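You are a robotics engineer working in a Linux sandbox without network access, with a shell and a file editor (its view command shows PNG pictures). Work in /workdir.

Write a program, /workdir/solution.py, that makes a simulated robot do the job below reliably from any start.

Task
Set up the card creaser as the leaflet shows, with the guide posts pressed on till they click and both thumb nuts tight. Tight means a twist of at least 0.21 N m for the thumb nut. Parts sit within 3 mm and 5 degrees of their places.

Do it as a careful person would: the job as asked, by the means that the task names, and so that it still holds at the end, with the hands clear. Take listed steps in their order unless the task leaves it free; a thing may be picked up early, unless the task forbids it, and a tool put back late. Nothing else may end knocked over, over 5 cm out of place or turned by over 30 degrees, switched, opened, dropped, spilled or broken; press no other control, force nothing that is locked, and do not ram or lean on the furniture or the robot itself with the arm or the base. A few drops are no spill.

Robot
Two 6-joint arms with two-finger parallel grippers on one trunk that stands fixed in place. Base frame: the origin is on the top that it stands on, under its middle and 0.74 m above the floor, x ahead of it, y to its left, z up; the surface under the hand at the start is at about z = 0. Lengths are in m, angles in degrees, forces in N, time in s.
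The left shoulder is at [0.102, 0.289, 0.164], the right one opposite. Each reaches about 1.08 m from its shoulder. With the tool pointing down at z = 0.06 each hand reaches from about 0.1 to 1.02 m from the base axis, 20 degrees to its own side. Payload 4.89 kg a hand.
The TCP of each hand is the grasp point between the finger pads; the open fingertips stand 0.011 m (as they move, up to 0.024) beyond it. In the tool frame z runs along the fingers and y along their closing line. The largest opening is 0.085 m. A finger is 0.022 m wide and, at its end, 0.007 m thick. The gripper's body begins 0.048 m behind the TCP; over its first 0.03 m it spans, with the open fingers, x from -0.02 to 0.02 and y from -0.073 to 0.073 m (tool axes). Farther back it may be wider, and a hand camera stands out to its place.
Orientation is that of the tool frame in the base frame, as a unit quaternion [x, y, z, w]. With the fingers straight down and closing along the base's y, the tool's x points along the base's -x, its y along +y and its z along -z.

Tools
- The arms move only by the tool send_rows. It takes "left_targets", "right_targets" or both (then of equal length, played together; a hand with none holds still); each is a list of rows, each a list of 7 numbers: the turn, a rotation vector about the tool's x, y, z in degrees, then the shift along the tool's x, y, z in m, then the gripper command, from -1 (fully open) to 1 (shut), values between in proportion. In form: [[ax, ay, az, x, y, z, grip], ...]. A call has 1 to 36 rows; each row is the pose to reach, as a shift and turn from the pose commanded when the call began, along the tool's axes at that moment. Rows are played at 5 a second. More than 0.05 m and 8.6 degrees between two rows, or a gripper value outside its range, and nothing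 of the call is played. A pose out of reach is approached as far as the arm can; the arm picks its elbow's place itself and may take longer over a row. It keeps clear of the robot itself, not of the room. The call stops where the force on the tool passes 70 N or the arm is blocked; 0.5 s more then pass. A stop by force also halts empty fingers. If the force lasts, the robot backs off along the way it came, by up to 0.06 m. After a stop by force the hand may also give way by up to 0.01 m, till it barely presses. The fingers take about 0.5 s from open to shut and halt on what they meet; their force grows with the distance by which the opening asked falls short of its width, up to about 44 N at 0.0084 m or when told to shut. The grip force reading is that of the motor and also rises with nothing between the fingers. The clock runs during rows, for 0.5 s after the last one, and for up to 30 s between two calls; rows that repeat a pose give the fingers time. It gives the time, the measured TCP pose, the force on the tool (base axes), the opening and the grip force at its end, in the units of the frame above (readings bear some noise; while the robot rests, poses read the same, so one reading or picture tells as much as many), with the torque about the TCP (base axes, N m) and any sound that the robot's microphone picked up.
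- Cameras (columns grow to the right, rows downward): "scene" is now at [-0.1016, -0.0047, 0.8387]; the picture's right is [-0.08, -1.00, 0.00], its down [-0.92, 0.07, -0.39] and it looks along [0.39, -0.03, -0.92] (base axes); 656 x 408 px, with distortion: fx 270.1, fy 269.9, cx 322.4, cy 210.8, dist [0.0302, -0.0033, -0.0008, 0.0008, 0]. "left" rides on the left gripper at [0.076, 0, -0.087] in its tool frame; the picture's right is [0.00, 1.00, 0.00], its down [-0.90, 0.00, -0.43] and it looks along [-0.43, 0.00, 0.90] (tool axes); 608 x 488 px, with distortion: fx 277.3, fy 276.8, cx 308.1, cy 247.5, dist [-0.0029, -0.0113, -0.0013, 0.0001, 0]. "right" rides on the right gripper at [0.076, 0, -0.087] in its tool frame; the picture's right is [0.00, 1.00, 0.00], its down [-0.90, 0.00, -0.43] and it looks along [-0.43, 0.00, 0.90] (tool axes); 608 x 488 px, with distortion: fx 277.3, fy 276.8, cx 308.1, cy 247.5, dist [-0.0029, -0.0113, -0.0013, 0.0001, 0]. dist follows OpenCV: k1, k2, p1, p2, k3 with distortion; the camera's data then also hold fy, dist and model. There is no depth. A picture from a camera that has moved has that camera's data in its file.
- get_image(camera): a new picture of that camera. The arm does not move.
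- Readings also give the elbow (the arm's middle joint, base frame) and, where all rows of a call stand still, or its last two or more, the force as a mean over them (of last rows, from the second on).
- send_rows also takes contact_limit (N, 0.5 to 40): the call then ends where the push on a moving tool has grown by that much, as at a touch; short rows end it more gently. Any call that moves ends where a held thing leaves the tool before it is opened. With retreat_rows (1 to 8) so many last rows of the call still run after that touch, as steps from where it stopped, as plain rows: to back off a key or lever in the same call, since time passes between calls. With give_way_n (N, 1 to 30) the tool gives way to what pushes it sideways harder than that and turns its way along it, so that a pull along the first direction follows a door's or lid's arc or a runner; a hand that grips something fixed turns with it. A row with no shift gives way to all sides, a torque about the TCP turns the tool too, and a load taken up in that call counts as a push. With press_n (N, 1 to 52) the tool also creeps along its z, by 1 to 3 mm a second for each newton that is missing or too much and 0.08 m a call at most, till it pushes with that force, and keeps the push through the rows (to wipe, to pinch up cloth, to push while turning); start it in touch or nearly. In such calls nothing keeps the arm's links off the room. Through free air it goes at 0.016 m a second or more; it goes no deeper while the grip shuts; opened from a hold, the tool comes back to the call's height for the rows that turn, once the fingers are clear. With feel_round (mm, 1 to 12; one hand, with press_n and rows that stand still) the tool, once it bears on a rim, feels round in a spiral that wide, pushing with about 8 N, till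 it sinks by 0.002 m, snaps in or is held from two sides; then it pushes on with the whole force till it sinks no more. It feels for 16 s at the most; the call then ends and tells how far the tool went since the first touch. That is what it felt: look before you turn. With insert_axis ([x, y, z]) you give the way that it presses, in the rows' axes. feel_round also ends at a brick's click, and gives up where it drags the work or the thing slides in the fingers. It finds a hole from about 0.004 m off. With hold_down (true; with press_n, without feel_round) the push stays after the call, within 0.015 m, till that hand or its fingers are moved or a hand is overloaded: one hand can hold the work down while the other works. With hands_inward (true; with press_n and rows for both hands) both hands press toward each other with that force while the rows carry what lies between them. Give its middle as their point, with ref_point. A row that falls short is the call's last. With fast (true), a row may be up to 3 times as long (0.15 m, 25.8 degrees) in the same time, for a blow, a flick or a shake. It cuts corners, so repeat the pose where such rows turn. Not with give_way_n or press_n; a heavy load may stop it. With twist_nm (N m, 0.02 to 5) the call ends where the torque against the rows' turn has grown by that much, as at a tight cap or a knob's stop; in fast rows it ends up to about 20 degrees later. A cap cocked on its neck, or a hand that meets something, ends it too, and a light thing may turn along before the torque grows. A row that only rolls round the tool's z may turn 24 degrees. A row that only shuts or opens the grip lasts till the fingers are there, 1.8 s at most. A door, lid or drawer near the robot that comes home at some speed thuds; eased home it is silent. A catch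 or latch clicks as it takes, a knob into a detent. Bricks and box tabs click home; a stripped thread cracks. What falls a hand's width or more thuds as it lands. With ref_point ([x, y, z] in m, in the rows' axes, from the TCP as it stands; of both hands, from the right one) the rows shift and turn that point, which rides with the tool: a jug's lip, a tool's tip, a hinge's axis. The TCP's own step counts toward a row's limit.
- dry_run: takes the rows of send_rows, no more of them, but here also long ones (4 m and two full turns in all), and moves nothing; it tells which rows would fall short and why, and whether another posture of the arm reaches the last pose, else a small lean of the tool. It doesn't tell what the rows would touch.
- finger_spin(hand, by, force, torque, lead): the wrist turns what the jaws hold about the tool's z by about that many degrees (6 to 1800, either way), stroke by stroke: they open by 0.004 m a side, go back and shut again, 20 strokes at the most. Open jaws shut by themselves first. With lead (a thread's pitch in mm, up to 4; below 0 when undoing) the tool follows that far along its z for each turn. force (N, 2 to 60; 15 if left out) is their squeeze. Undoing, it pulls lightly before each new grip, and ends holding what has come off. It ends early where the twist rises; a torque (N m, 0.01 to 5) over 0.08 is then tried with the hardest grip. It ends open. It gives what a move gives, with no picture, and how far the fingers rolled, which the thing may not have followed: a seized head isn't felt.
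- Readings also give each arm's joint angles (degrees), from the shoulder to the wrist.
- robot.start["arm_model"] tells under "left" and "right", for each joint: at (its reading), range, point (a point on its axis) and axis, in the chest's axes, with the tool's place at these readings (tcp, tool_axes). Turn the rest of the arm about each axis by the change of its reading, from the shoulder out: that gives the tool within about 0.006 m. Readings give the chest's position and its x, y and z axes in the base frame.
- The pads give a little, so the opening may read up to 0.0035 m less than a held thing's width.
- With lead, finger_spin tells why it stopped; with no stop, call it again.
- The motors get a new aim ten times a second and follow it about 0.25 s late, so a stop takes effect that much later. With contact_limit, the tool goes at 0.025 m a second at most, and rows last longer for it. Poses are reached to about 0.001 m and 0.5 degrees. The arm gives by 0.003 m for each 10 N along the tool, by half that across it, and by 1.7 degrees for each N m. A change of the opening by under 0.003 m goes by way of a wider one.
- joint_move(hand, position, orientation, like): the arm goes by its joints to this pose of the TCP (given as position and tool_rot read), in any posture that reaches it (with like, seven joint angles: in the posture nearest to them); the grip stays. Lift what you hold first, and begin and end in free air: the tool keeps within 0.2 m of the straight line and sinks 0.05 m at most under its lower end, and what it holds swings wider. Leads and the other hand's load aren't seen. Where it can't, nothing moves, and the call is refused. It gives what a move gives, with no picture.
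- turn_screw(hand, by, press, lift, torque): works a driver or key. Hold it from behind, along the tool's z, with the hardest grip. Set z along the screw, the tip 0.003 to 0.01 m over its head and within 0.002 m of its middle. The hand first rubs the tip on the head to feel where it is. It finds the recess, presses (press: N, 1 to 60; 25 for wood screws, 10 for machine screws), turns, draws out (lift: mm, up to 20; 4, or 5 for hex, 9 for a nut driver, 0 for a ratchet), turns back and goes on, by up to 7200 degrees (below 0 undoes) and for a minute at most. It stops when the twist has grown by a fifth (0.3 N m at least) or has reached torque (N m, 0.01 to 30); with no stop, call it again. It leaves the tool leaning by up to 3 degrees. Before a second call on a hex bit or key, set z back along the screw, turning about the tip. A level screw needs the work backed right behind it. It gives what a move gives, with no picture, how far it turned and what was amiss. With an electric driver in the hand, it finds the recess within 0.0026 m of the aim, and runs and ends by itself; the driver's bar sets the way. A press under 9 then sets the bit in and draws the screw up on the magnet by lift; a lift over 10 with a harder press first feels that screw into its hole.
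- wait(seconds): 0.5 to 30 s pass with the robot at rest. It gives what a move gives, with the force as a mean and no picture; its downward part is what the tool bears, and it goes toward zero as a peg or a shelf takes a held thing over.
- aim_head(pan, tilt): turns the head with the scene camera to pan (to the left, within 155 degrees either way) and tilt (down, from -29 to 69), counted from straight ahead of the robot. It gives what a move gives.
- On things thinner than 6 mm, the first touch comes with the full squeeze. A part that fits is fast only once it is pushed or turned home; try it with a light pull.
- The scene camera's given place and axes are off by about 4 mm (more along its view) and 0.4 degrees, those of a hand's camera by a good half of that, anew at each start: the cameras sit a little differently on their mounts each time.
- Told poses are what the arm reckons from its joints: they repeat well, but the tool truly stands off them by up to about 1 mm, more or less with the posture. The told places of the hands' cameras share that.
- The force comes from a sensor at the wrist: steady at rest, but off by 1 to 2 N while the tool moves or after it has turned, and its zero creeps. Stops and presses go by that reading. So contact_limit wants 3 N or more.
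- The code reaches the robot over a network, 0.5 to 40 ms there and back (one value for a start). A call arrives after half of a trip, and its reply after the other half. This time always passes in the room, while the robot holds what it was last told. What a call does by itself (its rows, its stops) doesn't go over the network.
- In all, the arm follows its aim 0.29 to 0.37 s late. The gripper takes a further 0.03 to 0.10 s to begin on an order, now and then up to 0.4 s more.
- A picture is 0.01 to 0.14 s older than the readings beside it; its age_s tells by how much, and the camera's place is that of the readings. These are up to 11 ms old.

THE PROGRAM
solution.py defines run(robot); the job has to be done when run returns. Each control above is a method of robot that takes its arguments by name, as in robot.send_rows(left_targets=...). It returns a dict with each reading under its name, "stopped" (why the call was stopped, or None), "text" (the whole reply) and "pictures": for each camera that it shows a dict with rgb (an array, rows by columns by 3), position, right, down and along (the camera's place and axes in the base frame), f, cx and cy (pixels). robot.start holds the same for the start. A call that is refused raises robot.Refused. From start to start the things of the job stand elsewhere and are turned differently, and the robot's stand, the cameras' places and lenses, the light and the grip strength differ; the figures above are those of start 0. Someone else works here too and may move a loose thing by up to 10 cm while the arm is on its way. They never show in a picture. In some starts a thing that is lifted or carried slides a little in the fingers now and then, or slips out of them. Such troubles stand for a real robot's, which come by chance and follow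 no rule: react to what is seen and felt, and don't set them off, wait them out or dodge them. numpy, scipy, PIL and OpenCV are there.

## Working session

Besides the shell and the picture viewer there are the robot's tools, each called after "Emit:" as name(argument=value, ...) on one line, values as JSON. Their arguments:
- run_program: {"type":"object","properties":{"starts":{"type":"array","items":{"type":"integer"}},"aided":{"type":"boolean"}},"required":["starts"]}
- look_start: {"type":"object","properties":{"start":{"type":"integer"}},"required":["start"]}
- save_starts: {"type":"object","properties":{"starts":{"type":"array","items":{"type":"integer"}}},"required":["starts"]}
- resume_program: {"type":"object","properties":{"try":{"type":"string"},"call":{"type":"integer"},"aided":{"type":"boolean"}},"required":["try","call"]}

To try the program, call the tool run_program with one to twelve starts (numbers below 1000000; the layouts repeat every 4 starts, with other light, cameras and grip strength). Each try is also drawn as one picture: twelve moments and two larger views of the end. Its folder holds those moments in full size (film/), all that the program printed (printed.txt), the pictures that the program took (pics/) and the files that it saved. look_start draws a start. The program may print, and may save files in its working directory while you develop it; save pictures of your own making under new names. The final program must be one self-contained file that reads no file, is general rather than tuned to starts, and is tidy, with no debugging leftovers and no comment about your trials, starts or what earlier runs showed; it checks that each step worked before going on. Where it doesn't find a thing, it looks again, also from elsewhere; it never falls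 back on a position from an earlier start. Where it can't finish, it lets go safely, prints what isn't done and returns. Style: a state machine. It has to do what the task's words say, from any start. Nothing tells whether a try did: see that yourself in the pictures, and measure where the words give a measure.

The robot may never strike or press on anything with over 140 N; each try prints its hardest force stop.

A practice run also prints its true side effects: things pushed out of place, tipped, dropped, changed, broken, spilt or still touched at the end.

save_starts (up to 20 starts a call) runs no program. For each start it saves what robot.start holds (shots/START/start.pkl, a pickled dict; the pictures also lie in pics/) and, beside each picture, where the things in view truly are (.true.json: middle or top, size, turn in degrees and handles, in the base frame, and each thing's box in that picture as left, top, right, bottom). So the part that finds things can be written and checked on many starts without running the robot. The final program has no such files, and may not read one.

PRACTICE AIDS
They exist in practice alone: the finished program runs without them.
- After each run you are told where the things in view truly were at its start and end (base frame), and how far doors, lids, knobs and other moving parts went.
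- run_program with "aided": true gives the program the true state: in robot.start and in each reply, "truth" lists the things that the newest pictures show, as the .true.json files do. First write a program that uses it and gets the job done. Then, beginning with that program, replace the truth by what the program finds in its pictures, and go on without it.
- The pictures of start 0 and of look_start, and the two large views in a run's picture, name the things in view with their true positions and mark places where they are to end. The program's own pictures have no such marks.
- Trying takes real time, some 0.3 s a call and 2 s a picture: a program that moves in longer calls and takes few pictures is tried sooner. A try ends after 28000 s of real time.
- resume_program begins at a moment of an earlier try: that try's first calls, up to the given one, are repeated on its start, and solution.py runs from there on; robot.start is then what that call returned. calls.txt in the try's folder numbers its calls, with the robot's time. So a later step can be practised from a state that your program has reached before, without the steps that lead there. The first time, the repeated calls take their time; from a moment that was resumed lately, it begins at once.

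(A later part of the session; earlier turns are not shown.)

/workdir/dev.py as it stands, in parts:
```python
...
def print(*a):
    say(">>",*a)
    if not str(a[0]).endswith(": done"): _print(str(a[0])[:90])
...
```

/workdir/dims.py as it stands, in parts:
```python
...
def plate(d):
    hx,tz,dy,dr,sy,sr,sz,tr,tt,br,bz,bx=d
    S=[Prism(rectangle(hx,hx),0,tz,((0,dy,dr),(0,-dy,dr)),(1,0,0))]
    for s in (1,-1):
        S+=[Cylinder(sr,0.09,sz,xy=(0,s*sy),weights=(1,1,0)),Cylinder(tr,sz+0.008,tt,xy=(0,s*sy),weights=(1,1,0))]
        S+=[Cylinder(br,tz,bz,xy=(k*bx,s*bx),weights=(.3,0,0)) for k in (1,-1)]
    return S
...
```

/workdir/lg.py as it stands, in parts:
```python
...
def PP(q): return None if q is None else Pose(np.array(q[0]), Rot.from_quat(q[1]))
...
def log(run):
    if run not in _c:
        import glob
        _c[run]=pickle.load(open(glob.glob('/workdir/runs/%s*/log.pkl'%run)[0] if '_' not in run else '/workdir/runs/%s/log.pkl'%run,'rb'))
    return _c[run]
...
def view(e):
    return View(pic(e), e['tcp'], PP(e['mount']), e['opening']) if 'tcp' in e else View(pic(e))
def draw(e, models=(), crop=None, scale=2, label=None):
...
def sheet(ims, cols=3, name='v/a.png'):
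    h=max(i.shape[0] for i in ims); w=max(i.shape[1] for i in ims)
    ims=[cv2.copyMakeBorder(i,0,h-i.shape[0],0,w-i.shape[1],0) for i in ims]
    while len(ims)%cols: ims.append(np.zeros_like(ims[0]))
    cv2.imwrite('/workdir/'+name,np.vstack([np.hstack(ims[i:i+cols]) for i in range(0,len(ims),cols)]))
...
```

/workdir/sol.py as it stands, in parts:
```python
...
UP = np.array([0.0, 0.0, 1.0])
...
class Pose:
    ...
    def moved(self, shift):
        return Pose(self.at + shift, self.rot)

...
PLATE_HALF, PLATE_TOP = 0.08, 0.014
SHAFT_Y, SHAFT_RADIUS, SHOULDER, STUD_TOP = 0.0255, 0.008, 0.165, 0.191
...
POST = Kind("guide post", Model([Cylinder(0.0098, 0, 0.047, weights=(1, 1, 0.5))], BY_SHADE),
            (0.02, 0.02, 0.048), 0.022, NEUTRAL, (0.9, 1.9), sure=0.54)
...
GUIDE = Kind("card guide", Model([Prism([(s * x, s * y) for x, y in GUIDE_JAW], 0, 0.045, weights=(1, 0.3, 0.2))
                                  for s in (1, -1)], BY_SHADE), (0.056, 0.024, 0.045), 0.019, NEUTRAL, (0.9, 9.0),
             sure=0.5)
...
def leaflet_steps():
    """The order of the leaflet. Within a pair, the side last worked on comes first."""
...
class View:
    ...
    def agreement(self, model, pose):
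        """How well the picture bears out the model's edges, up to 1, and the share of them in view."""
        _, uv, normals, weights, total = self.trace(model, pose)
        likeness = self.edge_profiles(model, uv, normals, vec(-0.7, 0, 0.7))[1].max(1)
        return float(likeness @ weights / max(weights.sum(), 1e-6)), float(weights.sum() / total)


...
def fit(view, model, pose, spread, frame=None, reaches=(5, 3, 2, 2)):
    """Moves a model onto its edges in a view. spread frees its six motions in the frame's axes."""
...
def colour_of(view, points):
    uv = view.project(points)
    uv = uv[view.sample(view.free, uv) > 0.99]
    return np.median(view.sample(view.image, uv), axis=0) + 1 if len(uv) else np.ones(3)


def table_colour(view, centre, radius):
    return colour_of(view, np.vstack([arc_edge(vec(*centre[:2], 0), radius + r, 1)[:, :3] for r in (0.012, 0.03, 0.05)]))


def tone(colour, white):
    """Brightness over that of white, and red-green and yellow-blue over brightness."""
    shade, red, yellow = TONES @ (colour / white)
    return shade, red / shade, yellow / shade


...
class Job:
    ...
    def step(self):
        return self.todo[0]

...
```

```bash
cd /workdir && cat > chk1.py <<'EOF'
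from lg import *
import collections, sys
S=leaflet_steps()
def rate(v,plate,step,extra=0):
    kind=step.kind; seat=(plate*step.seat).moved(UP*extra)
    top={POST:0.012,GUIDE:0.012}.get(kind,STUD_TOP-seat.at[2])
    out=[]
    for h in np.arange(0,top,0.004):
        p=fit(v,kind.model,seat.moved(UP*h),[0.0004,0.0004,0.002,0,0,0 if kind.round else 0.03],reaches=(2,2))
        out.append((v.agreement(kind.model,p)[0],(p.at[2]-seat.at[2])*1000,p))
    skin=out[0][2](kind.skin()); t=tone(colour_of(v,skin[skin[:,2]>=skin[:,2].mean()]),table_colour(v,plate.at,1.4*PLATE_HALF))
    hi=max([o for o in out if o[1]>4] or [(0,0)],key=lambda o:o[0])
    return out[0][0],out[0][1],hi[0],hi[1],*t
D=collections.defaultdict(list)
for run in ['014_start20']+['015_start%d'%s for s in (23,24,26,28)]:
    for i,e in enumerate(log(run)):
        if e['state']=='check':
            v=view(e); n=e['ndone']; pl=PP(e['plate'])
            D[n,'there'].append(rate(v,pl,S[n]))
            nxt=[m for m in range(n+1,16) if np.sign(S[m].seat.at[1])*np.sign(S[n].seat.at[1])>=0 or m==1][:2]
            for m in nxt: D[m,'empty'].append(rate(v,pl,S[m]))
for k in sorted(D):
    a=np.array(D[k]); print('%2d %-5s %-14s'%(k[0],k[1],S[k[0]].kind.name),' '.join('%.2f..%.2f'%(lo,hi) if j not in(1,3) else '(%.0f..%.0f)'%(lo,hi) for j,(lo,hi) in enumerate(zip(a.min(0),a.max(0)))))
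EOF
python3 chk1.py; python3 -c "
from lg import *
S=leaflet_steps()
E=[e for e in log('015_start24') if e['state']=='check']
sheet([draw(E[n],[(S[n].kind.model,PP(E[n]['plate'])*S[n].seat,(0,0,255))],crop=(190,110,430,370),scale=1.6,label=str(n)) for n in (4,5,6,9,13,15)],3)"
```

```text
 0 there guide post     0.72..0.96 (0..1) 0.71..0.93 (6..9) 1.29..1.33 0.00..0.02 -0.01..0.04
 1 empty guide post     0.07..0.15 (-1..-0) 0.04..0.07 (4..8) 0.56..0.64 -0.29..-0.27 -0.01..0.01
 1 there guide post     0.70..0.89 (0..1) 0.62..0.78 (7..8) 1.14..1.30 -0.00..0.01 0.01..0.03
 2 empty card guide     0.03..0.09 (-1..2) -0.00..0.09 (4..9) 0.60..0.66 -0.28..-0.23 -0.03..0.01
 2 there card guide     0.67..0.71 (0..2) 0.00..0.64 (0..7) 1.19..1.36 -0.00..0.04 -0.01..0.03
 3 empty red spacer     -0.11..0.13 (-1..1) 0.15..0.31 (115..176) 0.35..0.46 -0.32..-0.24 -0.04..0.01
 3 there red spacer     0.63..0.67 (-0..1) 0.60..0.63 (4..5) 0.42..0.45 0.46..0.59 0.26..0.33
 4 empty red spacer     0.02..0.18 (-0..1) 0.04..0.17 (4..31) 0.43..0.51 -0.30..-0.24 -0.04..-0.01
 4 there red spacer     0.57..0.69 (-0..2) 0.55..0.60 (5..6) 0.41..0.46 0.50..0.71 0.29..0.39
 5 empty grooved wheel  -0.13..-0.02 (-2..-0) 0.03..0.11 (60..65) 0.45..0.49 0.05..0.45 0.09..0.29
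 5 there grooved wheel  0.30..0.52 (0..2) 0.16..0.23 (6..14) 0.26..0.42 -0.01..0.01 -0.08..-0.03
 6 empty ridged wheel   -0.16..-0.07 (0..1) -0.07..-0.02 (65..132) 0.45..0.48 0.01..0.22 0.09..0.18
 6 there ridged wheel   0.69..0.74 (0..2) 0.24..0.43 (11..14) 0.57..0.82 0.28..0.32 0.84..0.87
 7 empty blue spacer    -0.27..0.13 (-0..2) -0.03..0.16 (4..112) 0.43..0.64 -0.23..-0.00 -0.01..0.09
 7 there blue spacer    0.63..0.66 (0..1) 0.41..0.54 (8..10) 0.46..0.51 -0.19..-0.12 -0.54..-0.37
 8 empty blue spacer    -0.11..0.08 (-0..2) -0.06..0.07 (4..113) 0.45..0.66 -0.09..0.08 0.00..0.09
 8 there blue spacer    0.62..0.68 (-0..1) 0.48..0.64 (8..9) 0.46..0.52 -0.22..-0.20 -0.65..-0.43
 9 empty grooved wheel  -0.13..-0.01 (-1..0) -0.04..0.07 (11..52) 0.40..0.66 -0.21..0.04 -0.14..0.10
 9 there grooved wheel  0.61..0.72 (-0..0) 0.11..0.39 (5..20) 0.38..0.39 -0.01..-0.01 -0.06..-0.04
10 empty ridged wheel   -0.14..-0.07 (-2..2) -0.12..0.01 (15..57) 0.44..0.64 -0.18..-0.08 -0.25..0.01
10 there ridged wheel   0.70..0.79 (-1..0) 0.17..0.39 (6..8) 0.60..0.87 0.25..0.28 0.82..0.85
11 empty yellow spacer  -0.21..0.20 (-0..1) -0.13..0.21 (15..40) 0.44..0.83 -0.03..0.23 -0.08..0.76
11 there yellow spacer  0.68..0.72 (1..1) 0.12..0.20 (39..40) 0.88..0.94 0.12..0.13 0.65..0.68
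12 empty yellow spacer  -0.15..0.25 (-0..1) -0.10..-0.02 (9..29) 0.34..0.75 -0.04..0.00 -0.13..-0.03
12 there yellow spacer  0.66..0.74 (0..1) 0.11..0.17 (8..34) 0.83..0.87 0.13..0.14 0.68..0.70
13 empty bridge bar     -0.15..0.13 (-2..1) 0.01..0.19 (12..24) 0.70..1.05 -0.01..0.08 -0.02..0.31
13 there bridge bar     0.70..0.80 (1..2) 0.45..0.51 (11..12) 0.46..0.50 -0.33..-0.29 -0.02..-0.01
14 empty thumb nut      -0.00..0.20 (-1..0) -0.00..0.30 (4..11) 0.36..0.61 -0.36..0.00 -0.07..0.01
14 there thumb nut      0.69..0.87 (1..1) 0.09..0.22 (11..12) 0.66..1.30 -0.04..0.01 -0.13..-0.00
15 empty thumb nut      0.03..0.25 (-0..1) 0.08..0.28 (5..13) 0.42..0.61 -0.30..0.33 -0.04..0.90
15 there thumb nut      0.73..0.91 (1..1) 0.11..0.19 (11..13) 0.56..1.36 -0.04..-0.00 -0.10..-0.03
```

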